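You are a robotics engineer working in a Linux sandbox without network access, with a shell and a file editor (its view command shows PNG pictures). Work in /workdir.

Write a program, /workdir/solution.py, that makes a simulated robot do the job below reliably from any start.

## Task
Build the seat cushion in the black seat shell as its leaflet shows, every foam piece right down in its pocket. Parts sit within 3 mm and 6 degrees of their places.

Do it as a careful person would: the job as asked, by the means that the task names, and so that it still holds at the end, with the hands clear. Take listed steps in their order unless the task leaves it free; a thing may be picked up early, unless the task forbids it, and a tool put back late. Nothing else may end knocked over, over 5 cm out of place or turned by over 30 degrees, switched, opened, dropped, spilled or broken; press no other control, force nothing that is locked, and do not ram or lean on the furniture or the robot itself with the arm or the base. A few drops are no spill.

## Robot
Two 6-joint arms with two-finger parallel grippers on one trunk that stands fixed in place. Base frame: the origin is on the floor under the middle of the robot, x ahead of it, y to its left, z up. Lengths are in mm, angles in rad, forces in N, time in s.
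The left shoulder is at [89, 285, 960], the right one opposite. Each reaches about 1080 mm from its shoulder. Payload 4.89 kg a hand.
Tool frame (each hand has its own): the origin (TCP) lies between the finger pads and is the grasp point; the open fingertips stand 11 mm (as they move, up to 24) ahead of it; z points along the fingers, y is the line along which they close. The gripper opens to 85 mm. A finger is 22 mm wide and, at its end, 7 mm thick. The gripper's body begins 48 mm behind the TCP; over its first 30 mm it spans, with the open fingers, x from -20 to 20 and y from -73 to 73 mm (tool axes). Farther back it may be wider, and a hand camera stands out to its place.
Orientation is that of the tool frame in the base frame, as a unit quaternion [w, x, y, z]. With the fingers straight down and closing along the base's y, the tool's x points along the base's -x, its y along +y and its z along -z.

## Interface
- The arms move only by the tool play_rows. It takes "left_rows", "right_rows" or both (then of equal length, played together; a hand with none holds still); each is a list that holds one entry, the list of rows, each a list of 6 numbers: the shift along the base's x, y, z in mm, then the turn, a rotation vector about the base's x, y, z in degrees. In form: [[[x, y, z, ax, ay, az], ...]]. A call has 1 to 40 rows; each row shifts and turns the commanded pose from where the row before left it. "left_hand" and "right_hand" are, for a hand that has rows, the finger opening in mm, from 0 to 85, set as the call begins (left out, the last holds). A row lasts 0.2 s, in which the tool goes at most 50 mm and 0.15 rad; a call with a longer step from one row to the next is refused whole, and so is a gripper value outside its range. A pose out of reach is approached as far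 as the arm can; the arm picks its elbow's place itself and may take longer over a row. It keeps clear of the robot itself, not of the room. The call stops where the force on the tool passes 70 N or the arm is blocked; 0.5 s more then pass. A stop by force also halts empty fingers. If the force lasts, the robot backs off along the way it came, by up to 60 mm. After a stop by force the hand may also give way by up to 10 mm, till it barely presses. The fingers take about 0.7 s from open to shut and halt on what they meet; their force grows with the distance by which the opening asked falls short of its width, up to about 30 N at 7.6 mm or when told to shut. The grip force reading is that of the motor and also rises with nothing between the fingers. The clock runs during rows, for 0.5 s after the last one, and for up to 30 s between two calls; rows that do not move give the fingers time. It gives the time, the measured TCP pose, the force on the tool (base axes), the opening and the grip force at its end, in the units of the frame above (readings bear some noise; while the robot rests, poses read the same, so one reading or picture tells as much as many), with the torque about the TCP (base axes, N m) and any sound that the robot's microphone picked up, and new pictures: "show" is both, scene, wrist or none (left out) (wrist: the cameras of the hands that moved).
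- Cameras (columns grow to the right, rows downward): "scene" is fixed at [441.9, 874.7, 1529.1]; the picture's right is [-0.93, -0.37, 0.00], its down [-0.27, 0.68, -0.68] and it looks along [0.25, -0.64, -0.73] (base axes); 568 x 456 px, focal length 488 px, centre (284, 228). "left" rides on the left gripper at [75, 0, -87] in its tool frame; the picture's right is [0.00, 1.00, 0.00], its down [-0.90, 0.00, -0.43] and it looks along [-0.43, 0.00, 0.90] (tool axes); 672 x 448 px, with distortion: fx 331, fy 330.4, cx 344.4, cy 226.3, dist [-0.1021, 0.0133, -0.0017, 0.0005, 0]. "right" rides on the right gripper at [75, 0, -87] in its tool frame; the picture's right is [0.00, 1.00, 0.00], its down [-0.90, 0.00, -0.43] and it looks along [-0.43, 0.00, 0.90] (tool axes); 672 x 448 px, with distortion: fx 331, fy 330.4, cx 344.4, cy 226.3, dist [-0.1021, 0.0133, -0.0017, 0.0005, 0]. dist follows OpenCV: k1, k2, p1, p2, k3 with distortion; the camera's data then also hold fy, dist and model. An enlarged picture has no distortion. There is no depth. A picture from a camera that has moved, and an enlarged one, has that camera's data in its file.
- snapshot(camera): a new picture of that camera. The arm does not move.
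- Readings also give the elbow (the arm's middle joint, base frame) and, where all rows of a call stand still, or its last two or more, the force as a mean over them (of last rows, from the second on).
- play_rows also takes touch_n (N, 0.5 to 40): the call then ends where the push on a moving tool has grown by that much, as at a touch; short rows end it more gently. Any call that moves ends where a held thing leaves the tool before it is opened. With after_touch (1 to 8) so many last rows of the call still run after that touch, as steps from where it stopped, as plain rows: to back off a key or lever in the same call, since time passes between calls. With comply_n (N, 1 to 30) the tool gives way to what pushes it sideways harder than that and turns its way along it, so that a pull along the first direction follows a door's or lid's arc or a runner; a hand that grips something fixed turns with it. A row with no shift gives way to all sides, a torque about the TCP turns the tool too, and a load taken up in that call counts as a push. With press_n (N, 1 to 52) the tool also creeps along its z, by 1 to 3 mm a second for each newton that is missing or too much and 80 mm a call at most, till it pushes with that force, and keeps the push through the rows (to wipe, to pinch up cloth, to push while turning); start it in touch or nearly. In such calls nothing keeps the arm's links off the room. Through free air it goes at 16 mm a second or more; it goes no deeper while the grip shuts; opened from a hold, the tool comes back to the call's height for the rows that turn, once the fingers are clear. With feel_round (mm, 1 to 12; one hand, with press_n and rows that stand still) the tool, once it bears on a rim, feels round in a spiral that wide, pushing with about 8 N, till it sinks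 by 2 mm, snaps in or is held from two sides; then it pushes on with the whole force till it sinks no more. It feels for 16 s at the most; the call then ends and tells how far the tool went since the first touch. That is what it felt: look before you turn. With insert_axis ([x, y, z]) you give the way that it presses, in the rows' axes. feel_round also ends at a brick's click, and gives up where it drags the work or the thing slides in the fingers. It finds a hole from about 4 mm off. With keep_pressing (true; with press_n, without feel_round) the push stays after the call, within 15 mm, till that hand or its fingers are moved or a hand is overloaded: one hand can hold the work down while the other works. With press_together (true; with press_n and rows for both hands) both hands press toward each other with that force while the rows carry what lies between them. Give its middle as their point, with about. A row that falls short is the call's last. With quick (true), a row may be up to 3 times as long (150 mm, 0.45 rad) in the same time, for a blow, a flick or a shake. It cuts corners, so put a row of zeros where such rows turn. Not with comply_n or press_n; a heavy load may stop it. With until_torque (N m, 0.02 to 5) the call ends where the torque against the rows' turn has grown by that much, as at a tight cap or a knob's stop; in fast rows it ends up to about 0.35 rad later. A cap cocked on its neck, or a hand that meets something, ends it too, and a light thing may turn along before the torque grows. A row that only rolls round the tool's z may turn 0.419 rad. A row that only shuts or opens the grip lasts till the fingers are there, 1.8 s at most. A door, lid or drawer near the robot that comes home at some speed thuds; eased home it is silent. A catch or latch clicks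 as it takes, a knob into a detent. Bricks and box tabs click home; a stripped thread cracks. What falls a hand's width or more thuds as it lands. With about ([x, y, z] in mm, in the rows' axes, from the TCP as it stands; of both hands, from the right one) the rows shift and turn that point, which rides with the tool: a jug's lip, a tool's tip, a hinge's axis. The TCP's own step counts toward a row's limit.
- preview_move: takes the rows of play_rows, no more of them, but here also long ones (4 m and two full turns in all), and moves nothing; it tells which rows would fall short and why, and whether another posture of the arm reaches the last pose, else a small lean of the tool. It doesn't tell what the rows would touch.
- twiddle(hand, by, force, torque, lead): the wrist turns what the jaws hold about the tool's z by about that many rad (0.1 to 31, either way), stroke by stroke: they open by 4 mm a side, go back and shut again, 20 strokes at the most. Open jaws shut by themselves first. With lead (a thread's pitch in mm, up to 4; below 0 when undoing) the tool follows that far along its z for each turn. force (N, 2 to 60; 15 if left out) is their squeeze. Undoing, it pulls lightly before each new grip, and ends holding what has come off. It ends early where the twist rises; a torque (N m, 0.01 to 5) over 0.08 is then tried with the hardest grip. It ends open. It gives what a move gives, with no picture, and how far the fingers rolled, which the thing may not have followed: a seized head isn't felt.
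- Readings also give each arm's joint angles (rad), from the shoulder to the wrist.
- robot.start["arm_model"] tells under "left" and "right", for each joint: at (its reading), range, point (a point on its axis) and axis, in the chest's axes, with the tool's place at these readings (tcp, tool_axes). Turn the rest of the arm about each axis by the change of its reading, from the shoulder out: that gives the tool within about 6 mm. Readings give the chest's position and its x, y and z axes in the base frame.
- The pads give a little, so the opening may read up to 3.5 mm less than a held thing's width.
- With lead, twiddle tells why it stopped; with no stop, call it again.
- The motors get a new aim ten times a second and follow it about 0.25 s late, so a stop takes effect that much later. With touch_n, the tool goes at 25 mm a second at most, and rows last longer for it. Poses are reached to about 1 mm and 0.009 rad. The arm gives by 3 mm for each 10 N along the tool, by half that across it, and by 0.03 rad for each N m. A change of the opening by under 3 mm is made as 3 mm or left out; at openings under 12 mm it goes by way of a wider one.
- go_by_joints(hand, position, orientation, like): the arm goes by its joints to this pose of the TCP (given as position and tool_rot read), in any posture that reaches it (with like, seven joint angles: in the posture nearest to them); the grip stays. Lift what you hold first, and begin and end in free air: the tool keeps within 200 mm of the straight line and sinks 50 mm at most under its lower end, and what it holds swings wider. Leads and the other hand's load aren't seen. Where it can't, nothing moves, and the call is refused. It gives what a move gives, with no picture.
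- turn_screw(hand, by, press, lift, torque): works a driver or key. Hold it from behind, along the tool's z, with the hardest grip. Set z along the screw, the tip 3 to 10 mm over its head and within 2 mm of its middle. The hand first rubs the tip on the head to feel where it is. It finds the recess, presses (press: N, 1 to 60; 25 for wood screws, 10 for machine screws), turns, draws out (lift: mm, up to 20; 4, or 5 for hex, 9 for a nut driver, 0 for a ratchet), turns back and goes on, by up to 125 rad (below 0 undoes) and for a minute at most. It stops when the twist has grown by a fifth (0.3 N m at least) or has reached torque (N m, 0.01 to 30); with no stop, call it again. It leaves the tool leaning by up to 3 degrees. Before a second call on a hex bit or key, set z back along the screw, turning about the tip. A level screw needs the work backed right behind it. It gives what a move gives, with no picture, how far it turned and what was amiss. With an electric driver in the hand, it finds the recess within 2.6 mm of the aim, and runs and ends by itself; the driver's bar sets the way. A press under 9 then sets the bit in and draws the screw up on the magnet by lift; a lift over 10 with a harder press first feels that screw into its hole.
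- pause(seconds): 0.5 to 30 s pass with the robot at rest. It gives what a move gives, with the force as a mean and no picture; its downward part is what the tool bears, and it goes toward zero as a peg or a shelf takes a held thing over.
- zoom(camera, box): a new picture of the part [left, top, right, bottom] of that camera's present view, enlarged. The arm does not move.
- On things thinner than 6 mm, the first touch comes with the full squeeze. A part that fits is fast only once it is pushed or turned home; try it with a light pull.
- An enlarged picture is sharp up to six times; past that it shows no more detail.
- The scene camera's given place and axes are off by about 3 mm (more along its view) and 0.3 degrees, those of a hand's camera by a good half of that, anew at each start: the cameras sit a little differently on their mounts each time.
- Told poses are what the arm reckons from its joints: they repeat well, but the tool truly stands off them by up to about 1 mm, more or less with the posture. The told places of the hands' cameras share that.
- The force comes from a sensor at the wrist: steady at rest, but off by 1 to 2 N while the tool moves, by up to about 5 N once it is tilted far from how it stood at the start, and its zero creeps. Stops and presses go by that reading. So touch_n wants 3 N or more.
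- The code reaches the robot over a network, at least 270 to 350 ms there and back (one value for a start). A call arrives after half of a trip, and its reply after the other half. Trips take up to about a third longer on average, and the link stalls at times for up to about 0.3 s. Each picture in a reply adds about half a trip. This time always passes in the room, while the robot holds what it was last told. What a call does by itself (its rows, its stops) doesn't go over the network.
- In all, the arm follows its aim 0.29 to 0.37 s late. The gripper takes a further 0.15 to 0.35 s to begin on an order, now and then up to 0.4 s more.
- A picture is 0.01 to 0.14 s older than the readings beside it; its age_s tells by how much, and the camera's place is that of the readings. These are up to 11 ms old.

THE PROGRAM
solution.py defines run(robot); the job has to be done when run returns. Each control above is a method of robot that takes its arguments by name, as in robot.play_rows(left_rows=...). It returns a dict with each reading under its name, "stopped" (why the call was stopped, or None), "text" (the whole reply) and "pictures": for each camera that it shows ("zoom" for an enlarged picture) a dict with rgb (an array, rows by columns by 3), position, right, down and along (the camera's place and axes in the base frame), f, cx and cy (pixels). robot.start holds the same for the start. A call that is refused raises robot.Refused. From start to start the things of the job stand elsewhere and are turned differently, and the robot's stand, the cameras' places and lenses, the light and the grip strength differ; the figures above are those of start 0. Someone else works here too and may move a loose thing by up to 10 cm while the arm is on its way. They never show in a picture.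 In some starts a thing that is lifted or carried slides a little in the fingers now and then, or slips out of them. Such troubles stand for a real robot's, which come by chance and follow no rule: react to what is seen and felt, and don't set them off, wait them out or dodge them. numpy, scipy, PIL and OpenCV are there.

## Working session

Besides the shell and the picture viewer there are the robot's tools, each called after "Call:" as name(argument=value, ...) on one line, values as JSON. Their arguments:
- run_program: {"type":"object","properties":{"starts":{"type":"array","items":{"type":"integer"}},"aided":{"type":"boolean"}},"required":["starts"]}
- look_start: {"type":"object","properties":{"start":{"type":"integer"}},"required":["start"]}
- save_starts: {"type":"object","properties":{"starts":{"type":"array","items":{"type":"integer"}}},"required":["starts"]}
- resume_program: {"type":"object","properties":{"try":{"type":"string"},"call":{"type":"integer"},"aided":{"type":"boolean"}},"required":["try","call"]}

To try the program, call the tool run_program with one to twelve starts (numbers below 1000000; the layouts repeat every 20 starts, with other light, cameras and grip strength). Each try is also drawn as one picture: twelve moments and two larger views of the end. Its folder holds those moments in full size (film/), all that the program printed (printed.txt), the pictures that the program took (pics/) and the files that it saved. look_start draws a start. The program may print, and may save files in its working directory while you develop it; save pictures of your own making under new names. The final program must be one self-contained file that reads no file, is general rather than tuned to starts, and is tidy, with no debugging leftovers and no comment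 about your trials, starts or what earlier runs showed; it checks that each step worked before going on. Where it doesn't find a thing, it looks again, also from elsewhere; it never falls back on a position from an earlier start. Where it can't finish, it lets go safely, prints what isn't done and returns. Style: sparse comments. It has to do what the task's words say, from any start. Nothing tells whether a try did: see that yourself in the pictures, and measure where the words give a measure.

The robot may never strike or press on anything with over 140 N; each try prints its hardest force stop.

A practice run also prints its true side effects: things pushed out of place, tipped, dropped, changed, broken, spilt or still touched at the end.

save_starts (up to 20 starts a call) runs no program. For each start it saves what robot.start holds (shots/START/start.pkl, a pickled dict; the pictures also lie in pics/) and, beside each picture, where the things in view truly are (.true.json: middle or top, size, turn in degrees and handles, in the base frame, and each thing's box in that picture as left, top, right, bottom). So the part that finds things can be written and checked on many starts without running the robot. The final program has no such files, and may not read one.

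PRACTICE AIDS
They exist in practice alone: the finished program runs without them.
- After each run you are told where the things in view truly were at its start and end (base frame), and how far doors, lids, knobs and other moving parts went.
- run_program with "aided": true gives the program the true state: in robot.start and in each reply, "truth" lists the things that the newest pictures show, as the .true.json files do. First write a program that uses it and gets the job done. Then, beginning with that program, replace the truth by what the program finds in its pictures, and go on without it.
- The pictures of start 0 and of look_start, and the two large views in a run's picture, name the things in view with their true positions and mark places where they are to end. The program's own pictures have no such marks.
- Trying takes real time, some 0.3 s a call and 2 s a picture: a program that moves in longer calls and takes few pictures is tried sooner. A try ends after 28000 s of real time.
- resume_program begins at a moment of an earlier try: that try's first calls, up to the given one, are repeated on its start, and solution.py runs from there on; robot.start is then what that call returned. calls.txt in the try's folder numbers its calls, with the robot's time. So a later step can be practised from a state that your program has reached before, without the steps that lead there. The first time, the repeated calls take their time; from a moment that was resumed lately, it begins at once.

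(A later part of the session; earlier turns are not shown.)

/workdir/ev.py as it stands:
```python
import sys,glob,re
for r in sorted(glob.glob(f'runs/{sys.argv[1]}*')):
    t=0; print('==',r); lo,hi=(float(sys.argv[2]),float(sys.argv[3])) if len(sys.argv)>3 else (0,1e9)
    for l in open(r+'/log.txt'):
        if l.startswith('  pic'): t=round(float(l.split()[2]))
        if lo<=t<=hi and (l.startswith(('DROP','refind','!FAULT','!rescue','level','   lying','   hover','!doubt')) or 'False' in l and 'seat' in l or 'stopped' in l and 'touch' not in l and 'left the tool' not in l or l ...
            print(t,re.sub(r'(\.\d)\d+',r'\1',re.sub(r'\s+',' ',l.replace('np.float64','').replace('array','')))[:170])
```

```bash
cd /workdir && cat src/f_bench.py src/g_plan.py; cat harness.py h3.py devhead.py
```

```text
@dataclass(eq=False)
class Part:
    kind: Body
    T: np.ndarray
    seen_from: float = 0.0        # how far off the camera was
    stray: bool = False           # it doesn't stand free on the bench
    only_eye: np.ndarray = None   # while it may be something else that looks so from there

    @property
    def sure(self):
        return self.only_eye is None


@functools.lru_cache(maxsize=None)
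def skin(boxes):
    """Points all over these boxes."""
    points = []
    for box in boxes:
        axes = [np.linspace(m - s / 2, m + s / 2, int(s // 8) + 2) for m, s in zip(box.middle, box.size)]
        grid = np.stack(np.meshgrid(*axes), -1).reshape(-1, 3)
        points.append(grid[np.abs(box.distance(grid)) < 3])
    return np.vstack(points)


def clearance(points, shapes, least=30.0):
    """How near the points come to these (boxes, pose) pairs, if nearer than least."""
    for boxes, T in shapes:
        span = max(np.linalg.norm(box.corners(), axis=1).max() for box in boxes)
        near = points[np.linalg.norm(points - T[:3, 3], axis=1) < span + least]
        if len(near):
            local = apply(inverse(T), near)
            least = min(least, *(box.distance(local).min() for box in boxes))
    return least


class Bench:
    """What is known of the things on the bench."""

    def __init__(self, shell, leaflet, middle):
        self.shell, self.leaflet, self.level = shell, leaflet, shell[2, 3]
        self.middle = np.array([*middle[:2], self.level])
        self.loose, self.seated, self.failed = [], [], []
        self.hull = ConvexHull(apply(shell, SHELL.boxes[0].corners())[:, :2])
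        xs, ys = np.arange(-400, 401, 10.0), np.arange(-600, 601, 10.0)
        self.grid = np.stack(np.meshgrid(xs, ys, 0.0), -1)[:, :, 0] + self.middle
        self.bare = np.zeros(self.grid.shape[:2], np.uint8)

    def set_shell(self, T):
        self.shell = pose((*T[:2, 3], self.level), yaw_of(T))

    def beyond(self, points):
        """How far the points lie outside the area that is known to be bench, since things stand round it."""
        return (np.asarray(points)[..., :2] @ self.hull.equations[:, :2].T + self.hull.equations[:, 2]).max(-1)

    def filled(self, place):
        return any(p is place for _, p in self.seated)

    def built(self):
        return [(kind.boxes, self.shell @ place) for kind, place in self.seated]

    def lying_about(self, but=None):
        return [(p.kind.boxes, p.T) for p in self.loose if p is not but]

    def parts(self, but=None):
        return self.built() + self.lying_about(but)

    def stand(self):
        return [] if self.leaflet is None else [(LEAFLET_STAND, self.leaflet)]

    def obstacles(self, but=None):
        return self.parts(but) + self.stand() + [(SHELL.boxes, self.shell)]

    def top(self):
        tops = [apply(T, box.corners())[:, 2].max() for boxes, T in self.lying_about() for box in boxes]
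        return max([self.level + FLOOR + POMMEL.height, *tops])

    def missing(self):
        have = [kind for kind, _ in self.seated] + [p.kind for p in self.loose if p.sure]
        return [k for k in KINDS if have.count(k) < sum(kind is k for step in STEPS for kind, _ in step)]

    def notice(self, view):
        """Brings the loose parts and the map of bare wood up to date."""
        found = []
        known = self.built() + [(p.kind.boxes, p.T) for p in self.loose if p.stray]
        for kind in KINDS:
            for T in find_standing(view, kind, self.level, self.middle, 650, known, self.shell):
                if self.stands_free(kind, T):
                    found.append(self.enter(kind, T, view.eye))
        for part in list(self.loose):
            if part not in found:
                seen, filled, wood = cover(view, part.kind, part.T)
                if seen > 0.5 and filled < 0.5 and wood > 0.35:
                    self.loose.remove(part)
        pixels = view.project(self.grid.reshape(-1, 3))
        clear = view.visible(pixels, view.open & (1 - view.paint(self.parts(), 3)))
        clear &= np.linalg.norm(self.grid.reshape(-1, 3) - view.eye, axis=1) < 600
        self.bare.flat[clear] = view.sample(view.mask("wood"), pixels[clear]) > 0.5

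    def stands_free(self, kind, T):
        foot = apply(T, skin(kind.boxes[:1]))
        return lean_of(T) < 5 and abs(T[2, 3] - self.level) < 9 and clearance(foot, [(SHELL.boxes, self.shell)]) > -2 \
            and clearance(apply(T, [[0, 0, 8]]), self.stand() + [(SHELL.boxes, self.shell)]) > 8

    def enter(self, kind, T, eye=None):
        """Notes a standing part that was seen from that eye, or from several sides."""
        T = pose((*T[:2, 3], self.level), yaw_of(T))
        far = 250 if eye is None else np.linalg.norm(T[:3, 3] - eye)
        near = [p for p in self.loose if gap(p.T, T) < (24 if GUIDE in (kind, p.kind) else 36) and not p.stray]
        part = next((p for p in near if p.kind is kind), None) or Part(kind, T, np.inf, only_eye=eye)
        if part.sure or eye is None or kind.turns == 4 or self.beyond(T[:3, 3]) < 30 \
                or (gap(part.T, T) < 12 and np.linalg.norm(eye - part.only_eye) > 60):
            part.only_eye = None
        if far < max(1.2 * part.seen_from, 300):
            part.T, part.seen_from = T, far
        self.loose = [p for p in self.loose if p not in near] + [part]
        if part.sure:
            self.hull = ConvexHull(np.vstack([self.hull.points[self.hull.vertices], part.T[:2, 3]]))
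        return part

    def lift(self, part):
        self.loose.remove(part)
        if not part.stray:
            self.mark(part.T[:3, 3], 45, True)

    def mark(self, spot, radius, bare):
        self.bare[np.linalg.norm((self.grid - spot)[..., :2], axis=2) < radius] = bare

    def may_hold_a_part(self, spot):
        return self.beyond(spot) < 200 and clearance(spot[None], self.stand()) > 8

    def free_spots(self, kind):
        """Bare places, surely on the bench, with room for such a part; the roomiest first."""
        beyond = self.beyond(self.grid)
        room = np.minimum(cv2.distanceTransform(self.bare, cv2.DIST_L2, 3) * 10, 65 - beyond) * (beyond < 0)
        for _, T in self.parts():
            room = np.minimum(room, np.linalg.norm((self.grid - apply(T, [0, 0, 25]))[..., :2], axis=2) - 37)
        spots = []
        for k in np.argsort(-room.ravel())[:int((room > np.hypot(*kind.boxes[0].size[:2]) / 2 + 6).sum())]:
            spot = self.grid.reshape(-1, 3)[k]
            if all(np.linalg.norm(spot - s) > 35 for s in spots):
                spots.append(spot)
        return spots


MOVE_COST = 16.0
PAD = np.array([(x, 0, -back) for x in np.linspace(-9, 9, 5) for back in range(2, 37, 4)])
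TOOL_SHIFTS = np.array([(x, 0, z) for x in range(-48, 49, 6) for z in range(-60, 31, 6)], float)


@dataclass
class Load:
    kind: Body
    grip: np.ndarray   # the part's pose in the tool frame
    width: float

    def __post_init__(self):
        self.first_grip = self.grip


@dataclass
class Release:
    """A way to let a part go on the bench, given round the origin."""
    cost: float
    moves: int
    aim: np.ndarray
    rest: np.ndarray


@dataclass
class Hold:
    cost: float
    moves: int
    aim: np.ndarray
    span: float        # of what the fingers pass on their way down
    load: Load


@dataclass
class Plan:
    """One part taken by one hand to its pocket or, where that can't be done at once, to the bench."""
    cost: float
    part: Part
    hand: str
    start: np.ndarray
    aim: np.ndarray
    direct: bool


def ways_round(kind, T):
    return [T @ pose(yaw=k * 360 / kind.turns) for k in range(kind.turns)]


def grip_aim(kind, T, tilt):
    return tool(apply(T, [0, 0, kind.grip + 0.15 * abs(tilt)]), yaw_of(T), tilt)


def aim_cost(bench, hand, aim, width, ample, but=None):
    """How awkward it is to come down to this aim with the fingers so far open."""
    joints, obstacles = wrist_joints(hand, aim), bench.obstacles(but)
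    if joints is None or not reaches(hand, at_height(aim, max(aim[2] + 100, bench.level + 185))):
        return np.inf
    if joints[:, 2].min() < bench.level + 95 or clearance(joints, obstacles, 65) < 65:
        return np.inf
    points = apply(frame(aim), skin(gripper(width)))
    # What stands beside the bench isn't known, so the arm stays high there.
    for low, margin in ((points[points[:, 2] < bench.level + 175], 125), (joints[joints[:, 2] < bench.level + 225], 75)):
        if (bench.beyond(low) > margin).any():
            return np.inf
    room = clearance(points, obstacles)
    if room < 0.5:
        return np.inf
    failures = sum(h == hand and (np.abs(a - aim) < (20, 20, 10, 25, 15)).all() for h, a in bench.failed)
    return (aim[3] / 100) ** 2 + abs(aim[4]) / 20 + 0.4 * max(0.0, ample - room) + 2.5 * failures


def best_end(bench, hand, kind, grip, T, but=None):
    """(cost, pose) of the handiest way round to set a part that is held so into the pocket at T."""
    return min(((aim_cost(bench, hand, aim_of(end @ inverse(grip)), kind.thickness + RELEASE, 3, but), end)
                for end in ways_round(kind, T)), key=lambda option: option[0])


def lowest(boxes, T):
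    return min(apply(T, box.corners(box.radius))[:, 2].min() - box.radius for box in boxes)


def on_origin(load, tilt):
    """The aim at which the held part touches the level plane through the origin, its middle over that."""
    T = frame(tool((0, 0, 0), 0, tilt)) @ load.grip
    return tool((*-apply(T, load.kind.middle)[:2], -lowest(load.kind.boxes, T)), 0, tilt)


def releases(load):
    found = []
    for up, moves, play in rests(load.kind):
        x, y, z = load.grip[:3, :3] @ up
        true = np.degrees(np.arctan2(-x, -z))
        for share in (0, 0.5, 1) if play and abs(true) > 30 else (0,):
            tilt = true - np.sign(true) * share * play
            if abs(y) < 0.2 and TILTS[0] <= tilt <= TILTS[-1]:
                aim = on_origin(load, tilt)
                if lowest(gripper(load.width), frame(aim)) > 4:
                    cost = MOVE_COST * moves + abs(tilt) / 20 + 1.5 * share ** 2
                    found.append(Release(cost, moves, aim, frame(on_origin(load, true)) @ load.grip))
    return sorted(found, key=lambda release: release.cost)


def firm_shifts(kind, box, grip, width, F, level):
    """A few (pad share, shift of the tool from F) at which the pads lie on the box and nothing else touches."""
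    pads = apply(inverse(grip), TOOL_SHIFTS[:, None] + PAD + [0, 0, fingertip(width)])
    share = (box.distance(pads) < -0.4 * box.radius).mean(1)
    usable = (share >= 0.25) & (TOOL_SHIFTS @ F[2, :3] + lowest(gripper(width), F) > level + 2.5)
    share, shifts = share[usable], TOOL_SHIFTS[usable]
    points = apply(grip, skin(kind.boxes)) - shifts[:, None] - [0, 0, 3]
    free = np.min([part.distance(points).min(1) for part in gripper(width + 5)], axis=0) > 0.3
    chosen = []
    for k in np.argsort(0.002 * np.linalg.norm(shifts, axis=1) - share):
        if free[k] and all(np.linalg.norm(F[:3, :3] @ (shifts[k] - s) / [25, 25, 7]) > 1 for _, s in chosen):
            chosen.append((share[k], shifts[k]))
    return chosen[:4]


def holds(kind, T, level):
    """Ways to take a part however it lies, those first that leave it most nearly standing."""
    found = []
    for box, axis, sign in itertools.product(kind.boxes, range(3), (1, -1)):
        across, width, middle = sign * T[:3, axis], box.size[axis], apply(T, box.middle)
        if abs(across[2]) > 0.6 or not 20 < width < 83 or (axis == 2 and kind is not GUIDE):
            continue
        yaw, askew = np.degrees([np.arctan2(-across[0], across[1]), np.arcsin(across[2])])
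        # The squeeze turns the part square to the fingers.
        squared = pose(middle, yaw, roll=-askew) @ inverse(pose(middle, yaw)) @ T
        surface = apply(T, skin((box,)))
        for tilt in TILTS:
            F = frame(tool(middle, yaw, tilt))
            for share, shift in firm_shifts(kind, box, inverse(F) @ squared, width, F, level):
                aim = tool(apply(F, shift), yaw, tilt)
                load = Load(kind, inverse(frame(aim)) @ squared, width)
                sides = (surface[surface[:, 2] > lowest(gripper(width), frame(aim))] - middle) @ F[:3, 1]
                aim[:3] += F[:3, 1] * (sides.min() + sides.max()) / 2
                for release in releases(load)[:1]:
                    cost = release.cost + 3 * (1 - share) + abs(askew) / 10 + (box is kind.boxes[0])
                    found.append(Hold(cost, release.moves, aim, np.ptp(sides), load))
    return sorted(found, key=lambda hold: hold.cost)


def best_spot(bench, hand, load, near, place=None, but=None):
    """(cost, aim, part) to set the held part on the bench, as upright as can be and handy for its next move."""
    kind, opening = load.kind, min(load.width + OPENING, 85)
    straight = inverse(frame(grip_aim(kind, np.eye(4), 0)))
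    finishers = [h for h in HANDS
                 if place is None or best_end(bench, h, kind, straight, bench.shell @ place, but)[0] < np.inf]
    spots = bench.free_spots(kind)
    best = (np.inf, None, None)
    for release in releases(load):
        if release.cost >= best[0]:
            break
        nexts = [h for h in holds(kind, release.rest, 0) if h.moves < release.moves] if release.moves else []

        def handy(spot, yaw):
            if not release.moves:
                return any(reaches(h, tool(spot + [40, 0, 150])) for h in finishers)
            return any(aim_cost(bench, h, placed(n.aim, spot, yaw), min(n.span + OPENING, 85), 0, but) < np.inf
                       for n in nexts[:24] for h in HANDS)

        options = [(release.cost + 0.03 * k + np.hypot(*(spot - near)[:2]) / 500, spot, yaw)
                   for k, spot in enumerate(spots) for yaw in range(-150, 151, 30)]
        for cost, spot, yaw in sorted(options, key=lambda option: option[0] + (option[2] / 100) ** 2):
            if cost + (yaw / 100) ** 2 + abs(release.aim[4]) / 20 >= best[0]:
                break
            aim = placed(release.aim, spot, yaw)
            cost += aim_cost(bench, hand, aim, opening, 8, but)
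            if cost < best[0] and handy(spot, yaw):
                best = (cost, aim, Part(kind, pose(spot, yaw) @ release.rest, 300, release.moves > 0))
    return best


def make_plan(bench, kind, place, tools):
    """The cheapest way to get a part of this kind to that place; tools are the hands' present aims."""
    grips = []
    for part, hand in itertools.product([p for p in bench.loose if p.kind is kind and p.sure and not p.stray], HANDS):
        for start, tilt in itertools.product(ways_round(kind, part.T), (0, 10, 20, 30)):
            aim = grip_aim(kind, start, tilt)
            cost = aim_cost(bench, hand, aim, kind.thickness + OPENING, 7, part)
            cost += np.linalg.norm(aim[:2] - tools[hand][:2]) / 300 + abs(aim[3] - tools[hand][3]) / 300
            if cost < np.inf:
                grips.append((cost + part.seen_from / 600, part, hand, start, aim))
    grips.sort(key=lambda g: g[0])
    plans = []
    for cost, part, hand, start, aim in grips:
        if aim[4] == 0:
            cost += best_end(bench, hand, kind, inverse(frame(aim)) @ start, bench.shell @ place, part)[0]
            if cost < np.inf:
                plans.append(Plan(cost, part, hand, start, aim, True))
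    if plans:
        return min(plans, key=lambda plan: plan.cost)
    for cost, part, hand, start, aim in grips:
        load = Load(kind, inverse(frame(aim)) @ start, kind.thickness)
        cost += best_spot(bench, hand, load, part.T[:3, 3], place, part)[0]
        if cost < np.inf:
            return Plan(cost, part, hand, start, aim, False)
    return None


def plan_rescue(bench, part, in_use):
    """(hand, hold, opening) to take a stray part, or None."""
    options = []
    ways = holds(part.kind, part.T, bench.level) + holds(part.kind, part.T, bench.level + RIM)
    for hold, hand in itertools.product(ways, HANDS):
        if hold.span < 87 and aim_cost(bench, hand, hold.aim, hold.span, 0, part) < np.inf:
            for extra in (30, 18, 10):
                opening = min(hold.span + extra, 85)
                cost = hold.cost + aim_cost(bench, hand, hold.aim, opening, 6, part) + (30 - extra) / 15
                options.append((cost + 0.5 * (hand != in_use), hand, hold, opening))
    for cost, hand, hold, opening in sorted(options, key=lambda option: option[0])[:60]:
        if cost < np.inf and best_spot(bench, hand, hold.load, part.T[:3, 3], but=part)[0] < MOVE_COST * (hold.moves + 1):
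            return hand, hold, opening
    return None


def route(bench, hand, start, end, floor, riding):
    """Aims that lead up to floor, across within reach and round the leaflet to end."""
    first = at_height(start, max(start[2], floor))
    options = []
    for back, turn in itertools.product(range(0, 301, 50), range(3)):
        a, b = (np.array([min(p[0], max(first[0], end[0]) - back), *p[1:]]) for p in (first, end))
        # The hand turns on the way across, before it or after it.
        way = [first, a, (a, np.r_[a[:3], b[3:]], np.r_[b[:3], a[3:]])[turn], b, end]
        way = [first] + [q for p, q in zip(way, way[1:]) if (p != q).any()]
        stations = [first] + [s for pair in zip(way, way[1:]) for s in np.linspace(*pair, 12)]
        room = [clearance(apply(frame(s), riding), bench.stand()) for s in stations]
        tight = min(room) < min(25, room[0] - 2, room[-1] - 2)
        short = reaches(hand, first) and reaches(hand, end) and not all(reaches(hand, s) for s in stations)
        options.append((-min(room) if tight else -np.inf, short, back, turn, way))
        if not (tight or short):
            break
    way = min(options)[-1]
    return way if first[2] > start[2] + 1 else way[1:]
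import zlib as _zlib
_insert, _init = Builder.insert, Builder.__init__
def _new_init(self, robot):
    _init(self, robot)
    self._rng = np.random.default_rng(_zlib.crc32(robot.start['pictures']['scene']['rgb'].tobytes())); self._done = set()
def _faulty(self, place):
    rng, kind, hand = self._rng, self.load.kind, self.hand
    first = id(place) not in self._done; self._done.add(id(place))
    if not first or rng.random() > (P_CELL if kind.turns == 4 else P_TALL):
        return _insert(self, place)
    end = best_end(self.bench, hand.name, kind, self.load.grip, self.bench.shell @ place)[1]
    aim = aim_of(end @ inverse(self.load.grip))
    if rng.random() < P_ASKEW:
        a = rng.integers(4) * np.pi / 2; aim[:2] += 7 * np.array([np.cos(a), np.sin(a)])
        log('!FAULT askew', kind.colour)
        self.travel(aim, look=False); self.move(raised(aim, 25), step=15); self.move(raised(aim, -3), step=3, touch=5); self.let_go(RELEASE)
        return True
    k = rng.uniform(0.25 if kind.turns == 4 else 0.75, 1.0); mid = hand.aim + k * (aim - hand.aim); way = (aim - hand.aim) * [1, 1, 0, 0, 0]
    tilt = rng.choice([0, 1, 1] if kind.turns == 4 else [0]) * rng.uniform(20, 60) * rng.choice([-1, 0.66])
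    mid[4] = tilt if reaches(hand.name, raised(mid, 120) + [0, 0, 0, 0, tilt]) and clearance(wrist_joints(hand.name, raised(mid, 120) + [0, 0, 0, 0, tilt]), self.bench.stand(), 80) > 70 else abs(tilt) * .66
    log('!FAULT drop', kind.colour, round(k, 2), round(mid[4]))
    self.travel(mid, look=False)
    hand.go(hand.aim + way / np.linalg.norm(way) * rng.uniform(0, 30), width=70, step=18, still=3)
    hand.go(width=0, still=4)
    raise Dropped
Builder.insert, Builder.__init__ = _faulty, _new_init
def _build(self):
    self.find_work(); self.survey(NEAR_RING, lambda: not self.bench.missing())
    seq = list(itertools.chain(*STEPS))
    for _ in range(2):
        for k in SUBSET: self.fill(*seq[k])
        if self.check(): return
Builder.build = _build
P_CELL, P_TALL, P_ASKEW, SUBSET = 0.0, 1.0, 0.6, (0, 3, 4, 7, 12, 13, 14)
import time as _time
_LOG = open('log.txt', 'w')
np.set_printoptions(precision=2, suppress=True, linewidth=200)
def log(*a): print(*a, file=_LOG, flush=True)
def vec(T): return np.r_[T[:3, 3], Rotation.from_matrix(T[:3, :3]).as_rotvec(degrees=True)]
import pickle as _pickle, sys as _sys
_REC = []
def record(self, view):
    h = self.hand
    truth = h.reply.get('truth')
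    who = _sys._getframe(2).f_code.co_name
    _REC.append(dict(t=h.reply['time_s'], hand=h.name, T=h.T.copy(), width=h.width, who=who, eye=view.eye - h.mount_error * h.T[:3, 2], err=h.mount_error, truth=truth,
                     load=self.load and (self.load.kind.colour, self.load.grip.copy()),
                     shell=self.bench and self.bench.shell.copy(), seated=self.bench and [(k.colour, p) for k, p in self.bench.seated],
                     loose=self.bench and [(p.kind.colour, p.T.copy()) for p in self.bench.loose]))
    _pickle.dump(_REC, open('rec.pkl', 'wb'))
    log('  pic', h.name, h.reply['time_s'], who, h.aim)
_log = log
def log(*a):
    _log(*[x.split(';')[0].replace('the force on the tool changed by as much as was asked', 'touch') if isinstance(x, str) else (round(float(x), 2) if isinstance(x, (float, np.floating)) else x) for x in a])
```

```bash
cd /workdir && python ev.py 017_start238 | cut -c1-200 | tail -40
```

```text
== runs/017_start238
7 level 739.0 740.1 [ 0.1 -0.7 0.6] 
212 !FAULT askew grey 
235  seat grey [ 0.7 0.7 0.1 -1.1 -0.8 -1.9] 0.3 37 False 
238  seat grey [ 0.4 4.7 0.9 3.0 0.3 -1.5] 0.5 56 False 
247 refind [576.4 259.7 740.1 -0. -0. -90.1] [576.6 258.3 740.3 0.0 0.0 -90.0] 0.8 368 
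261  lying grey [634.0 368.7 801.6] [628.2 395.1 752.4 0.8 -35.4 174.3] lean 22.9 0.9 480 0.9 
261 !rescue grey lean 22.9 ('right', ([622.0, 373.5, 810.9, 177.7 , -50. ]), 0, 22, (65.3)) 
277  hover [-1.7 2.6 0.2] 0.8 83 
277  stopped: fell short [617. 378.6 917.5 168.8 -49.7] 23.2 [3.6 0.2 1.8] 
277  stopped: fell short [615.8 378.4 918.3 168.8 -49.7] 23.2 [3.6 0.8 2.3] 
277  stopped: fell short [612.5 369. 917.7 165.2 -49.8] 23.2 [3.6 0.9 2.5] 
277  stopped: fell short [609.7 360.3 917.6 161.6 -49.4] 23.2 [3.6 0.4 2.4] 
277  stopped: fell short [608.7 359.9 917.8 161.1 -49.3] 23.2 [3.5 0.5 2.7] 
277  stopped: fell short [608.8 358.9 917.5 160.8 -49.3] 23.2 [3.6 0.3 2.4] 
277  stopped: fell short [608.4 357.7 918.5 160.8 -49.5] 23.2 [3.4 0.7 2.2] 
277  stopped: fell short [608.6 356.8 918.1 160.3 -49.5] 23.2 [3.3 0.9 2.3] 
277  stopped: fell short [607. 354.3 943.6 160.3 -49.5] 30.0 [3.2 0.4 2.1] 
```

```bash
cd /workdir && ls runs/017_start238 && tail -40 runs/017_start238/log.txt | cut -c1-220; tail -22 runs/017_start238/calls.txt | cut -c1-330; cat runs/017_start238/printed.txt
```

```text
calls.txt
film
film.png
log.txt
pics
printed.txt
rec.pkl
solution.py
  pic left 212.5 pick [507.9   25.46 815.19   7.73   0.  ]
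   low [ 0.52  0.08 -1.77  0.    0.   -0.07] 0.84 146
   shut 22.0 31.7
!FAULT askew grey
   stopped: stopped in row 8 (left hand): touch [628.7  397.3  832.     0.12   0.23] 22.0 [ 0.3 -0.5  0.7]
  pic left 234.9 advance [628.7  397.3  922.     0.12   0.23]
   shell [-0.55 -0.22  0.3  -0.14  0.08 -0.02] 0.75 471 [0.11 0.07 0.21]
   seat grey [ 0.71  0.76  0.16 -1.13 -0.81 -1.94] 0.35 37 False
  pic left 238.0 observe [627.81 389.09 928.19 -50.     0.  ]
   shell [-1.02 -0.93 -0.22 -0.05  0.16 -0.03] 0.71 379 [0.13 0.08 0.22]
   seat grey [ 0.47  4.76  0.92  3.04  0.35 -1.56] 0.5 56 False
  pic left 243.5 observe [627.81 389.09 928.19  50.     0.  ]
   shell [ 1.08  2.27  0.42 -0.04  0.08  0.01] 0.63 255 [0.14 0.14 0.38]
  pic left 247.4 observe [ 546.48  259.73 1030.19    0.      0.  ]
refind [576.48 259.73 740.19  -0.    -0.   -90.13] [576.68 258.33 740.36   0.03   0.07 -90.06] 0.88 368
!examine grey [626.81 389.28 746.19]
  pic left 251.7 observe [636.81 509.28 940.19   0.     0.  ]
  pic left 254.9 observe [686.81 389.28 940.19   0.     0.  ]
  pic left 258.0 observe [636.81 269.28 940.19   0.     0.  ]
  pic left 261.4 observe [566.81 389.28 940.19   0.     0.  ]
   shell [-0.17  0.42  0.19 -0.08  0.04 -0.01] 0.84 466 [0.12 0.09 0.22]
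   lying grey [634.09 368.72 801.68] [628.24 395.15 752.42   0.81 -35.42 174.38] lean 22.97 0.97 480 0.93
!rescue grey lean 22.97 ('right', array([622.01, 373.59, 810.94, 177.7 , -50.  ]), 0, 22, np.float64(65.39450975107461))
  pic right 277.4 rescue [622.01 373.59 900.94 177.7  -50.  ]
   hover [-1.74  2.65  0.27] 0.84 83
   shut 23.2 31.2
   stopped: fell short [617.   378.6  917.5  168.8  -49.77] 23.2 [3.6 0.2 1.8]
   stopped: fell short [615.8  378.4  918.3  168.8  -49.77] 23.2 [3.6 0.8 2.3]
   set down 107.04 [467.02 470.23 811.26 -60.   -41.  ] False
   stopped: fell short [612.5  369.   917.7  165.24 -49.85] 23.2 [3.6 0.9 2.5]
   stopped: fell short [609.7  360.3  917.6  161.67 -49.43] 23.2 [3.6 0.4 2.4]
   set down 106.34 [498.04  42.   811.26   0.   -41.  ] False
   stopped: fell short [608.7  359.9  917.8  161.19 -49.36] 23.2 [3.5 0.5 2.7]
   stopped: fell short [608.8  358.9  917.5  160.88 -49.34] 23.2 [3.6 0.3 2.4]
   set down 106.24 [556.   469.96 811.26 -90.   -41.  ] False
   stopped: fell short [608.4  357.7  918.5  160.82 -49.51] 23.2 [3.4 0.7 2.2]
   stopped: fell short [608.6  356.8  918.1  160.32 -49.51] 23.2 [3.3 0.9 2.3]
   set down 106.84 [756.   239.96 811.26 -90.   -41.  ] False
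   stopped: stopped in row 15 (right hand): touch [608.3  356.3  865.8  160.22 -49.5 ] 23.2 [3.3 0.2 2.6]
   stopped: fell short [607.   354.3  943.6  160.32 -49.51] 30.0 [3.2 0.4 2.1]
89 247.4 s play_rows
90 251.7 s play_rows
91 254.9 s play_rows
92 258.0 s play_rows
93 261.4 s play_rows
94 271.0 s play_rows
95 277.4 s play_rows
96 283.2 s play_rows
97 286.4 s play_rows
98 287.5 s play_rows
99 289.7 s play_rows
100 292.1 s play_rows
101 293.7 s play_rows
102 295.2 s play_rows
103 296.7 s play_rows
104 298.1 s play_rows
105 299.5 s play_rows
106 301.1 s play_rows
107 302.4 s play_rows
108 306.6 s play_rows
109 309.2 s play_rows
110 311.0 s play_rows
Not done: there is no room to set a part down. Not in their pockets: yellow cell, yellow cell, yellow cell, blue cell, green cell, blue cell, green cell, green cell, hip guide, hip guide, knee pommel.
```

```bash
cd /workdir && python ev.py 017_start223 | cut -c1-170 | head -70
```

```text
== runs/017_start223
7 level 740.8 750.3 [-0.2 0.3 1.2] 
19 level 740.7 739.2 [-0.7 0.2 0.8] 
211 !FAULT askew grey 
234  seat grey [ 0.5 -0.0 0.9 -2.9 -0.3 -1.2] 0.3 35 False 
247 refind [755.7 206.8 739.2 -0. -0. -90.2] [755.2 206.9 739.7 0.1 0.1 -90.2] 0.9 387 
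261  lying grey [816.6 323.6 786.1] [806.9 344.7 751.8 24.9 0.5 -1.8] lean 25.0 0.9 493 0.9 
261 !rescue grey lean 25.0 ('left', ([804.4, 321.2, 810.5 , -2.1, 40. ]), 0, 22, (66.3)) 
270  hover [ 0.5 0.1 -1.1] 0.8 129 
348 !FAULT drop grey 0.8 0 
348 DROPPED hip guide [800.7 63.4 923.2 -6.9 0. ] 
385  lying grey [819.3 18.1 762.5] [807.4 -15.3 747.9 3.1 108.4 142.6 ] lean 74.5 0.7 393 0.9 
385 !rescue grey lean 74.5 None 
412  lying grey [796.9 20.5 767.3] [807.7 -14.8 748.7 3.0 109.5 141.9 ] lean 75.3 0.7 398 0.9 
412 !rescue grey lean 75.3 None 
440  lying grey [797.1 20.9 767.4] [807.5 -14.9 748.0 -74.3 1.9 -0.7] lean 74.4 0.7 426 0.9 
440 !rescue grey lean 74.4 None 
466  lying grey [796.9 20.7 767.4] [807.5 -15.0 748.0 -74.3 1.9 -0.7] lean 74.3 0.8 430 0.9 
466 !rescue grey lean 74.3 None 
492  lying grey [797.0 20.6 767.4] [807.7 -15. 747.6 3.1 108.1 143.3] lean 74.1 0.7 409 0.9 
492 !rescue grey lean 74.1 None 
519  lying grey [797.1 20.7 767.3] [807.6 -14.8 748.4 -75.2 2.0 -0.7] lean 75.2 0.7 398 0.9 
519 !rescue grey lean 75.2 None 
545  lying grey [797.0 20.8 767.4] [807.5 -14.7 748.1 3.1 108.1 143.3] lean 74.0 0.7 410 0.9 
545 !rescue grey lean 74.0 None 
571  lying grey [796.9 21.0 767.3] [807.5 -14.8 748.0 -74.4 1.9 -1. ] lean 74.4 0.7 412 0.9 
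571 !rescue grey lean 74.4 None 
582  stopped: fell short [848.6 44.6 944.7 -0.2 0.4] 84.8 [ 0.1 0.4 -0.3] 
586  stopped: fell short [ 820.7 -102.6 934.6 -0.2 0. ] 85.1 [-0.3 0.4 -0.3] 
600  lying grey [797.0 20.8 767.4] [807.6 -14.9 748.4 2.5 109.3 141.7] lean 75.3 0.7 391 0.9 
600 !rescue grey lean 75.3 None 
626  lying grey [797.0 20.7 767.4] [807.5 -15.3 747.7 2.4 107.6 143.2] lean 73.8 0.7 354 0.9 
626 !rescue grey lean 73.8 None 
652  lying grey [796.9 20.6 767.2] [807.7 -14.7 749.1 2.7 110.8 140.5] lean 76.5 0.7 387 0.9 
652 !rescue grey lean 76.5 None 
678  lying grey [797.1 21.0 767.4] [807.5 -14.9 748.0 2.6 108.6 142.5] lean 74.6 0.7 411 0.9 
678 !rescue grey lean 74.6 None 
703  lying grey [796.9 20.7 767.4] [807.7 -15.1 747.8 3.1 108.2 143.4 ] lean 74.1 0.7 406 0.9 
703 !rescue grey lean 74.1 None 
729  lying grey [797.1 20.6 767.3] [807.7 -14.7 748.9 3.0 110.3 141.2] lean 76.0 0.7 393 0.9 
729 !rescue grey lean 76.0 None 
755  lying grey [797.1 20.9 767.5 ] [807.6 -15. 748.3 -74.9 2.1 -0.5] lean 74.9 0.7 419 0.9 
755 !rescue grey lean 74.9 None 
768  stopped: fell short [ 517.1 563.5 1073.7 0.3 -0.2] 84.8 [ 0.2 -0.1 0. ] 
782  lying grey [797.0 20.8 767.3] [807.4 -14.8 748.3 -74.6 1.8 -0.8 ] lean 74.6 0.7 413 0.9 
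782 !rescue grey lean 74.6 None 
809  lying grey [796.8 20.7 767.4] [807.6 -14.8 748.5 3.0 109.1 142.3] lean 74.9 0.7 419 0.9 
809 !rescue grey lean 74.9 None 
836  lying grey [797.0 20.8 767.4] [807.6 -14.7 749.3 2.6 110.8 140.4] lean 76.5 0.7 387 0.9 
836 !rescue grey lean 76.5 None 
836  stopped: fell short [ 419.1 -562.3 1063.4 0.3 0.2] 85.1 [-1. 0.9 0.7] 
864  lying grey [797.1 20.9 767.4] [807.5 -15.1 748.1 2.6 108.5 142.3] lean 74.6 0.8 433 0.9 
864 !rescue grey lean 74.6 None 
891  lying grey [796.9 20.7 767.3] [807.4 -15.1 748.1 -74.4 1.9 -0.8] lean 74.5 0.7 397 0.9 
891 !rescue grey lean 74.5 None 
918  lying grey [796.9 20.6 767.4] [807.4 -15.0 748.0 2.8 108.0 143.0] lean 74.1 0.7 416 0.9 
918 !rescue grey lean 74.1 None 
946  lying grey [796.8 20.7 767.4 ] [807.7 -14.9 748.7 2.7 109.4 141.7] lean 75.3 0.7 405 0.9 
946 !rescue grey lean 75.3 None 
972  lying grey [797.1 20.9 767.3] [807.4 -14.9 747.8 2.5 108.2 142.5] lean 74.4 0.8 427 0.9 
972 !rescue grey lean 74.4 None 
998  lying grey [796.8 20.7 767.4] [807.5 -15.1 748.1 -74.3 1.9 -0.8] lean 74.4 0.7 401 0.9 
```

```bash
cd /workdir && python ev.py 017_start235 | cut -c1-170 | head -50; cat runs/017_start235/printed.txt
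```

```text
== runs/017_start235
7 level 739.2 740.1 [0.2 0.6 0.6] 
201 !FAULT askew grey 
224  seat grey [-11.7 0.6 4.7 0.0 7.2 -1.0] 0.9 112 False 
227  seat grey [-6.5 -1.7 -0.2 -0.3 3.0 0.4] 0.7 90 False 
232  seat grey [-7.1 1.6 1.2 0.2 3.1 -1.0] 0.6 70 False 
236 refind [627.1 162.0 740.1 0. 0. -89.9] [627.5 162.4 740.4 0.1 0.1 -89.9] 0.8 372 
249  lying grey [675.3 292.5 808.9] [666.5 293.7 751.2 9.7 -0.1 178.7] lean 6.2 0.8 372 0.9 
249 !rescue grey lean 6.2 ('left', ([679.6, 293.4, 811.7, -0.9, 10. ]), 0, 22, (32.0)) 
260  hover [-0.4 -0.0 0.2] 1.0 148 
342  lying grey [ 804.2 -147.1 782.1] [ 803.8 -145.9 734.9 -0.7 0.2 -115.7] lean 0.6 0.9 413 0.9 
360  lying grey [ 804.3 -146.0 782.6] [ 803.8 -145.9 735.0 -0.5 0.3 -115.7] lean 0.5 0.9 411 0.9 
379  lying grey [ 804.4 -145.7 782.5] [ 803.9 -145.9 735.1 0.0 0.5 64.2] lean 0.4 0.9 400 0.9 
398  lying grey [ 804.2 -146.5 782.1] [ 803.9 -146.1 734.8 0.1 0.7 64.2] lean 0.7 0.9 411 0.9 
415  lying grey [ 804.3 -145.9 782.6] [ 803.8 -146.1 734.9 0.1 0.6 64.2] lean 0.6 0.9 414 0.9 
434  lying grey [ 804.4 -145.9 782.5] [ 803.9 -146.1 734.7 -0.7 0.1 -115.7] lean 0.6 0.9 409 0.9 
452  lying grey [ 804.7 -145.6 782.4] [ 803.8 -146.1 735.3 0.0 0.5 64.3 ] lean 0.4 0.9 419 0.9 
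471  lying grey [ 804. -146.4 782.5] [ 803.8 -146.1 735.0 -0.8 0.1 -115.8] lean 0.6 0.8 388 0.9 
489  lying grey [ 804.4 -145.5 782.4] [ 803.8 -145.9 735.2 -0.5 0.1 -115.6] lean 0.4 0.8 377 0.9 
507  lying grey [ 804.4 -145.6 782.6] [ 803.8 -145.9 735.1 -0.5 0.2 -115.7] lean 0.4 0.8 375 0.9 
526  lying grey [ 804.6 -145.4 782.5] [ 803.9 -146.0 734.8 -0.6 0.2 -115.7] lean 0.5 0.8 375 0.9 
526  stopped: fell short [ 808.4 -150.1 905.1 64.1 0.0] 40.0 [ 0.2 -0.3 0.3] 
546  lying grey [ 804.4 -146.6 781.8] [ 803.8 -146.1 734.9 -0.6 0.2 -115.6] lean 0.5 0.9 414 0.9 
565  lying grey [ 804.6 -146.0 782.5] [ 804.0 -146.0 734.7 0.2 0.5 64.2] lean 0.5 0.9 416 0.9 
584  lying grey [ 804.3 -146.3 781.7] [ 803.8 -145.9 734.8 -0.4 0.2 -115.7] lean 0.4 0.9 410 0.9 
602  lying grey [ 804.3 -146.7 782.1] [ 803.9 -146.2 734.6 0.2 0.5 64.2] lean 0.5 0.9 419 0.9 
620  lying grey [ 804.3 -145.9 782.5] [ 803.7 -146.0 734.8 0.2 0.6 64.2] lean 0.6 0.9 407 0.9 
639  lying grey [ 804.4 -146.4 782.0] [ 803.9 -146.1 734.9 -0.4 0.2 -115.6] lean 0.4 0.9 421 0.9 
657  lying grey [ 804.2 -146.7 781.9 ] [ 803.8 -146.1 734.7 -0.7 0.3 -115.7] lean 0.6 0.9 407 0.9 
675  lying grey [ 804.4 -146.0 782.5] [ 803.8 -146.0 734.9 0.1 0.6 64.2] lean 0.6 0.9 417 0.9 
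694  lying grey [ 804.3 -145.9 782.5] [ 803.9 -145.7 735.1 0.3 0.3 64.2] lean 0.4 0.9 405 0.9 
713  lying grey [ 804.3 -146.0 782.7] [ 803.9 -145.9 734.8 -0.5 0.3 -115.6] lean 0.5 0.9 409 0.9 
732  lying grey [ 804.3 -146.0 782.7] [ 803.8 -146.1 734.7 -0.6 0.2 -115.6] lean 0.6 0.9 416 0.9 
751  lying grey [ 804.3 -145.9 782.8] [ 803.8 -146.0 735.1 -0.5 0.2 -115.6] lean 0.5 0.9 419 0.9 
770  lying grey [ 804.2 -145.9 782.9] [ 803.9 -146.1 735.1 -0.6 0.1 -115.8] lean 0.6 0.9 400 0.9 
Not done: a hip guide couldn't be put in its pocket. Not in their pockets: yellow cell, yellow cell, yellow cell, blue cell, green cell, blue cell, green cell, green cell, hip guide, knee pommel.
```

```bash
cd /workdir && python ev.py 017_start235 305 382 all | cut -c1-190 | head -60
```

```text
== runs/017_start235
307  pic left 306.9 insert [677.4 293.3 923.7 0.1 0. ] 
307  load [-0.9 1.3 -2.8 0.5 0.7 -0.2] 0.8 106 w 21.9 
307  shell [ 0.0 0.2 -0.9 0.1 0.2 0.0] 0.9 474 [0.1 0.0 0.2] 
313  pic left 312.6 insert [677.5 292.6 842.3 0.3 0.7] 
313  load [-1.2 1.8 -2.2 0.7 0.8 0. ] 0.9 114 w 21.9 
313  shell [ 0.4 -0.1 -0.5 0.1 0.1 0.0] 0.8 294 [0.1 0.1 0.2] 
313  stopped: stopped in row 10 (left hand): touch [677.4 291.6 825.2 -0.1 0.6] 21.9 [ 0.7 -0.3 0.3] 
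313  depth [-0.2 -0.3 0.2 -0.2 -0.1] [ 0.7 -0.3 0.3] 
323  pic left 322.6 advance [677.4 291.6 915.2 -0.1 0.6] 
323  shell [-0.7 -0.0 -0.1 0.0 0.1 -0.0] 0.9 623 [0.1 0.0 0.2 ] 
323  seat grey [-0.2 0.2 -0.4 -0.1 0.0 -0.1] 0.9 109 True 
323 plan hip guide ('right', ([ 802.9, -144. , 815.1, 64.1, 0. ]), True, (3.1)) 
330  pic right 329.5 observe [ 802.9 -144. 905.1 64.1 0. ] 
330 !examine grey [ 802.9 -144. 777.0] 
334  pic right 333.5 observe [812.9 -24. 940.1 0. 0. ] 
336  pic right 336.5 observe [ 862.9 -144. 940.1 0. 0. ] 
340  pic right 339.5 observe [ 782.3 -210.6 940.1 0. 0. ] 
342  pic right 342.1 observe [ 742.9 -144. 940.1 0. 0. ] 
342  shell [ 2.8 0.7 -3.2 -0.0 0.0 -0.0] 0.9 231 [0.4 0.2 0.7] 
342  lying grey [ 804.2 -147.1 782.1] [ 803.8 -145.9 734.9 -0.7 0.2 -115.7] lean 0.6 0.9 413 0.9 
342 plan hip guide ('right', ([ 803.8, -145.9, 815.1, 64.2, 0. ]), True, (1.2)) 
348  pic right 347.5 observe [ 803.8 -145.9 905.1 64.2 0. ] 
348 !examine grey [ 803.8 -145.9 777.0] 
351  pic right 351.4 observe [813.8 -25.9 940.1 0. 0. ] 
354  pic right 354.5 observe [ 863.8 -145.9 940.1 0. 0. ] 
358  pic right 357.5 observe [ 783.1 -212.4 940.1 0. 0. ] 
360  pic right 360.4 observe [ 743.8 -145.9 940.1 0. 0. ] 
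360  shell [ 3.1 0.4 -2.8 -0.0 0.0 -0.0] 0.9 230 [0.4 0.2 0.7] 
360  lying grey [ 804.3 -146.0 782.6] [ 803.8 -145.9 735.0 -0.5 0.3 -115.7] lean 0.5 0.9 411 0.9 
360 plan hip guide ('right', ([ 803.8, -145.9, 815.1, 64.2, 0. ]), True, (1.2)) 
366  pic right 365.9 observe [ 803.8 -145.9 905.1 64.2 0. ] 
366 !examine grey [ 803.8 -145.9 777.0] 
370  pic right 369.8 observe [813.8 -25.9 940.1 0. 0. ] 
373  pic right 372.7 observe [ 863.8 -145.9 940.1 0. 0. ] 
376  pic right 375.7 observe [ 783.0 -212.3 940.1 0. 0. ] 
379  pic right 378.7 observe [ 743.8 -145.9 940.1 0. 0. ] 
379  shell [ 2.8 0.6 -2.7 -0.0 0.0 -0.0] 0.9 227 [0.4 0.2 0.7] 
379  lying grey [ 804.4 -145.7 782.5] [ 803.9 -145.9 735.1 0.0 0.5 64.2] lean 0.4 0.9 400 0.9 
379 plan hip guide ('right', ([ 803.9, -145.9, 815.1, 64.2, 0. ]), True, (1.2)) 
```

```bash
cd /workdir && cat src/d_find.py; cat picat.py grid.py
```

```text
def plan_map(views, evidence, z, cell):
    """The views' evidence laid out on the level plane at z, over the room ahead of the robot."""
    xs, ys = np.arange(150, 1250, cell), np.arange(-650, 950, cell)
    grid = np.stack([*np.meshgrid(xs, ys), np.full((len(ys), len(xs)), z)], -1)
    total, count = np.zeros((2, len(ys), len(xs)), np.float32)
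    for view, image in zip(views, evidence):
        pixels = view.project(grid)
        total += view.sample(image * view.open, pixels)
        count += view.sample(view.open.astype(np.float32), pixels)
    return total / np.sqrt(np.maximum(count, 1)), xs, ys


def find_shell(views, levels):
    """The shell's rough pose from its dark patch on the bench, and how well that matches."""
    cell, half = 6.0, 35
    evidence = [v.mask("black") - v.mask("wood") for v in views]
    span = np.arange(-half, half + 1) * cell
    patch = np.stack([*np.meshgrid(span, span), np.full((len(span),) * 2, 3.0)], -1)
    templates = {}
    for yaw in range(0, 360, 5):
        off = np.min([box.distance(apply(pose(yaw=-yaw), patch)) for box in SHELL.boxes[:2]], axis=0)
        inside, ring = (off < 0) * np.where(off > -25, 1, 0.3), (off > 0) & (off < 25)
        templates[yaw] = (inside / inside.sum() - ring / ring.sum()).astype(np.float32) / 2
    best = (-1, None)
    for z in levels:
        plan, xs, ys = plan_map(views, evidence, z + 10, cell)
        for yaw, template in templates.items():
            _, score, _, (u, v) = cv2.minMaxLoc(cv2.matchTemplate(plan, template, cv2.TM_CCORR))
            if score > best[0]:
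                best = (score, pose((xs[u + half], ys[v + half], z), yaw))
    return best[1], best[0]


def shell_guesses(views, last):
    yield last
    yield find_shell(views, [last[2, 3]])[0]


def find_leaflet(views, shell):
    """The pose of the leaflet's sheet, which stands behind the shell, or None."""
    edge = [(y, 0) for y in np.linspace(-195, 195, 14)]
    inner = [(y, 9) for y, _ in edge] + [(s * 203, h) for s in (-1, 1) for h in np.linspace(15, 280, 9)]
    outer = [(y, -12) for y, _ in edge] + [(s * 222, h) for s in (-1, 1) for h in np.linspace(15, 280, 9)]
    inner, outer = (np.array([(0, y, h) for y, h in p]) for p in (inner, outer))
    whites = [cv2.blur(v.mask("white"), (3, 3)) * v.open for v in views]
    best = (0.0, shifted(pose(shell[:3, 3]), [280, 0, 0]))
    for span, cell, turns in ((np.array([220, 300]), 10, range(-20, 21, 4)), (np.array([15, 15]), 3, range(-3, 4))):
        around = best[1]
        xs, ys = (np.arange(-s, s + 1, cell) for s in span)
        spots = np.stack(np.meshgrid(xs, ys, 0), -1).reshape(-1, 3) + around[:3, 3]
        for turn in turns:
            T = pose(yaw=yaw_of(around) + turn, pitch=LEAFLET_LEAN)
            score = 0
            for view, white in zip(views, whites):
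                a, b = (view.project(spots[:, None] + apply(T, p)) for p in (inner, outer))
                seen = view.sample(view.open, b)
                score = score + (seen * view.sample(white, a) * (1 - view.sample(white, b))).mean(1)
            if score.max() > best[0]:
                best = (score.max(), shifted(T, spots[score.argmax()]))
    return best[1] if best[0] > 0.7 else None


def cover(view, body, T):
    """Of the body's patch in the picture: the share in view, and of that the shares of its colour and of wood."""
    points, pixels, normals = outline(view, body.boxes, T, 7.0)
    middle = view.project(apply(T, body.middle))
    pixels = np.vstack([middle + k * (pixels - middle) for k in (0.2, 0.45, 0.65, 0.82)])
    seen = view.visible(pixels)
    if not seen.any():
        return 0.0, 0.0, 0.0
    return (seen.mean(), *(float(view.sample(view.mask(c), pixels[seen]).mean()) for c in (body.colour, "wood")))


def match(view, evidence, body, seed, attitudes, radius):
    """Tries the body in each attitude round a pixel; gives (contrast along the outline, pose), best first."""
    found = []
    for A in attitudes:
        middle = apply(A, body.middle)
        T = shifted(A, view.ground(seed, middle[2]) - middle)
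        scale = view.scale(T[:3, 3])
        _, pixels, normals = outline(view, body.boxes, T, 8.0)
        span = np.linspace(-radius, radius, 2 * int(radius / 3) + 1) * scale
        shifts = np.stack(np.meshgrid(span, span), -1).reshape(-1, 1, 2)
        step = max(3.5 * scale, 2.0) * normals
        score = (view.sample(evidence, shifts + pixels - step) - view.sample(evidence, shifts + pixels + step)).mean(1)
        k = score.argmax()
        found.append((score[k], shifted(A, view.ground(seed + shifts[k, 0], middle[2]) - middle)))
    return sorted(found, key=lambda f: -f[0])


def patches(view, body, left, level, near, within):
    """Middles of the thickest patches in the picture left, each of which the caller may rub out."""
    for _ in range(14):
        depth = cv2.distanceTransform(np.pad((left > 0.5).astype(np.uint8), 1), cv2.DIST_L2, 3)[1:-1, 1:-1]
        tops = np.argwhere((depth == cv2.dilate(depth, np.ones((7, 7)))) & (depth >= 3))
        for v, u in tops[np.argsort(-depth[tuple(tops.T)])][:300]:
            spot = view.ground((u, v), level + body.height / 2)
            if np.hypot(*(spot - near)[:2]) < within and 6 < depth[v, u] / view.scale(spot) < 50:
                yield np.array([u, v], float)
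                cv2.circle(left, (int(u), int(v)), int(depth[v, u] * 1.3 + 2), 0, -1)
                break
        else:
            return


def on_wood(view, body, T):
    """Whether the bench shows round the part's foot."""
    x, y = np.array(body.boxes[0].size[:2]) / 2 + 10
    ring, _ = subdivide(np.array([[x, y, 0], [-x, y, 0], [-x, -y, 0], [x, -y, 0]]), 8.0)
    pixels = view.project(apply(T, ring))
    pixels = pixels[view.visible(pixels, view.open & (1 - view.paint([(body.boxes, T)], 2)))]
    return len(pixels) > 3 and view.sample(view.mask("wood"), pixels).mean() > 0.25


def find_standing(view, kind, level, near, within, known, shell):
    """Poses of the parts of this kind that stand upright on the bench in this picture."""
    body = on_bench(kind)
    left = view.mask(kind.colour) * view.open
    evidence = np.maximum(left, view.mask(body.colour) * view.open * (1 - view.paint([(SHELL.boxes, shell)], 4)))
    left = left * (1 - view.paint(known, 4))
    yaws = np.arange(0, 360 / kind.turns, 12 if kind is GUIDE else 15)
    attitudes = [pose((0, 0, level), yaw) for yaw in yaws]
    found = []
    for seed in patches(view, body, left, level, near, within):
        score, T = match(view, evidence, body, seed, attitudes, 48 if kind is GUIDE else 21)[0]
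        if score < 0.4:
            continue
        result = fit([view], body, T, (20, 20, 1.5, 0, 0, 20), reaches=(10, 7, 5, 3, 2))
        seen, filled, _ = cover(view, body, result.T)
        if result.share > 0.66 and seen > 0.7 and filled > 0.85 and cover(view, kind, result.T)[1] > 0.45 \
                and on_wood(view, body, result.T) and all(gap(result.T, F) > 22 for F in found):
            found.append(result.T)
            left *= 1 - view.paint([(body.boxes, result.T)], 3)
    return found


def alike(body, shapes):
    return [shape for shape in shapes if shape[0] is body.boxes]


def unexplained(view, body, known, shell):
    """1 where the body's colour shows that no known part accounts for, -1 where none does, 0 where it can't be told."""
    colour = view.mask(body.colour)
    value = colour - (1 - colour) * (1 - 0.8 * view.paint(known, 1))
    if body.colour == "grey":
        # A guide's shaded sides are as dark as the shell.
        shaded = np.maximum(colour, view.mask("black")) * np.clip((0.68 - view.light) / 0.12, 0, 1)
        value += shaded * (np.where(view.paint([(SHELL.boxes, shell)], 6), -0.1, 0.6) - value)
    return (value * view.open * (1 - view.paint(alike(body, known), 4))).astype(np.float32)


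def likely_spots(views, evidence, middle, span):
    """Places round middle where the views agree that something is, the likeliest first."""
    xs = np.arange(-span, span + 1, 8.0)
    grid = np.stack(np.meshgrid(xs, xs, np.arange(4, 125, 8.0)), -1) + middle
    votes = [view.sample(image, view.project(grid.reshape(len(xs), -1, 3))) for view, image in zip(views, evidence)]
    votes = sum(np.minimum(vote, 3 * vote) for vote in votes).clip(0).reshape(grid.shape[:3])
    score = uniform_filter(votes, 3)
    for _ in range(60):
        if score.max() < 0.7:
            return
        near = np.linalg.norm(grid - grid.reshape(-1, 3)[score.argmax()], axis=-1) < 75
        yield np.average(grid[near], 0, votes[near] ** 3)
        score[near] = 0


def rays_round(view, image, spot, radius):
    """Rays from the camera through a disc round the spot, each with the picture's value."""
    span = np.arange(-radius, radius, 5.0)
    disc = np.stack(np.meshgrid(span, span), -1).reshape(-1, 2)
    plane = np.linalg.svd([spot - view.eye])[2][1:]
    points = spot + disc[np.hypot(*disc.T) < radius] @ plane
    weight = view.sample(cv2.GaussianBlur(image, (0, 0), 1.5 * view.scale(spot)), view.project(points))
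    telling = np.abs(weight) > 0.05
    return view.eye, (points - view.eye)[telling].astype(np.float32), weight[telling]


def overlap(rays, body, turns, middles):
    """For each pose of the body, the sum of the values of the rays that meet it."""
    total = np.zeros(len(turns))
    for eye, ways, weight in rays:
        origin = np.einsum("nji,nj->ni", turns, eye - middles) + body.middle
        slowness = 1 / (turns.transpose(2, 0, 1).astype(np.float32) @ ways.T + 1e-6)
        meets = False
        for box in body.boxes:
            a, b = ((corner - origin).T[..., None].astype(np.float32) * slowness
                    for corner in box.corners(0.12 * box.radius)[[0, -1]])
            meets = meets | (np.minimum(a, b).max(0) < np.maximum(a, b).min(0))
        total += meets @ weight
    return total


def find_lying(views, evidence, body, spot, hidden):
    """The pose of a part that lies anyhow at about that spot, or None."""
    radius = np.linalg.norm([*body.boxes[0].size[:2], body.height]) / 2 + 20
    rays = [rays_round(view, image, spot, radius) for view, image in zip(views, evidence)]
    random = np.random.default_rng(0)
    turns = Rotation.from_quat(random.normal(size=(3000, 4))).as_matrix()
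    middles = random.normal(spot, radius / 12 * np.array([1, 1, 2]), (3000, 3))
    best = np.argsort(-overlap(rays, body, turns, middles))[:24]
    turns, middles = turns[best], middles[best]
    for size in np.geomspace(1, 0.12, 16):
        steps = random.normal(0, size, (24, 16, 6))
        steps[:, 0] = 0
        turns = Rotation.from_rotvec(0.25 * steps[..., :3].reshape(-1, 3)).as_matrix() @ turns.repeat(16, 0)
        middles = 5 * steps[..., 3:].reshape(-1, 3) + middles.repeat(16, 0)
        score = overlap(rays, body, turns, middles)
        best = score.reshape(24, 16).argmax(1) + 16 * np.arange(24)
        turns, middles, score = turns[best], middles[best], score[best]
    centre = body.height / 2 * UP
    flips = [np.eye(4)] + [pose(centre, roll=180) @ pose(-centre)] * (body.turns == 2)
    results = []
    for k, flip in itertools.product(np.argsort(-score)[:5], flips):
        T = pose(middles[k] - turns[k] @ body.middle)
        T[:3, :3] = turns[k]
        results.append(fit(views, body, T @ flip, (4, 4, 4, 6, 6, 6), reaches=(7, 5, 3, 2, 1.5), hidden=hidden))
    result = max(results, key=lambda r: r.share * r.count * (1 + 0.05 * r.T[2, 2]))
    explained = score.max() / (sum(weight.clip(0).sum() for _, _, weight in rays) + 1)
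    log("   lying", body.colour, spot, vec(result.T), "lean", lean_of(result.T), result.share, result.count, explained)  #dev
    return result.T if result.share > 0.55 and result.count > 50 and explained > 0.5 else None


from lib import *
import sys
def at(run,t): return min(records(run),key=lambda r:abs(r['t']-t))['file']
if __name__=='__main__': print(' '.join(at(sys.argv[1],float(t)) for t in sys.argv[2:]))
import sys, numpy as np
from PIL import Image
out=sys.argv[1]; n=int(sys.argv[2]); ims=[Image.open(f).convert('RGB') for f in sys.argv[3:]]
w=max(i.width for i in ims); h=max(i.height for i in ims)
G=Image.new('RGB',(w*n,h*((len(ims)+n-1)//n)))
for k,i in enumerate(ims): G.paste(i,(w*(k%n),h*(k//n)))
G.save(out)
```

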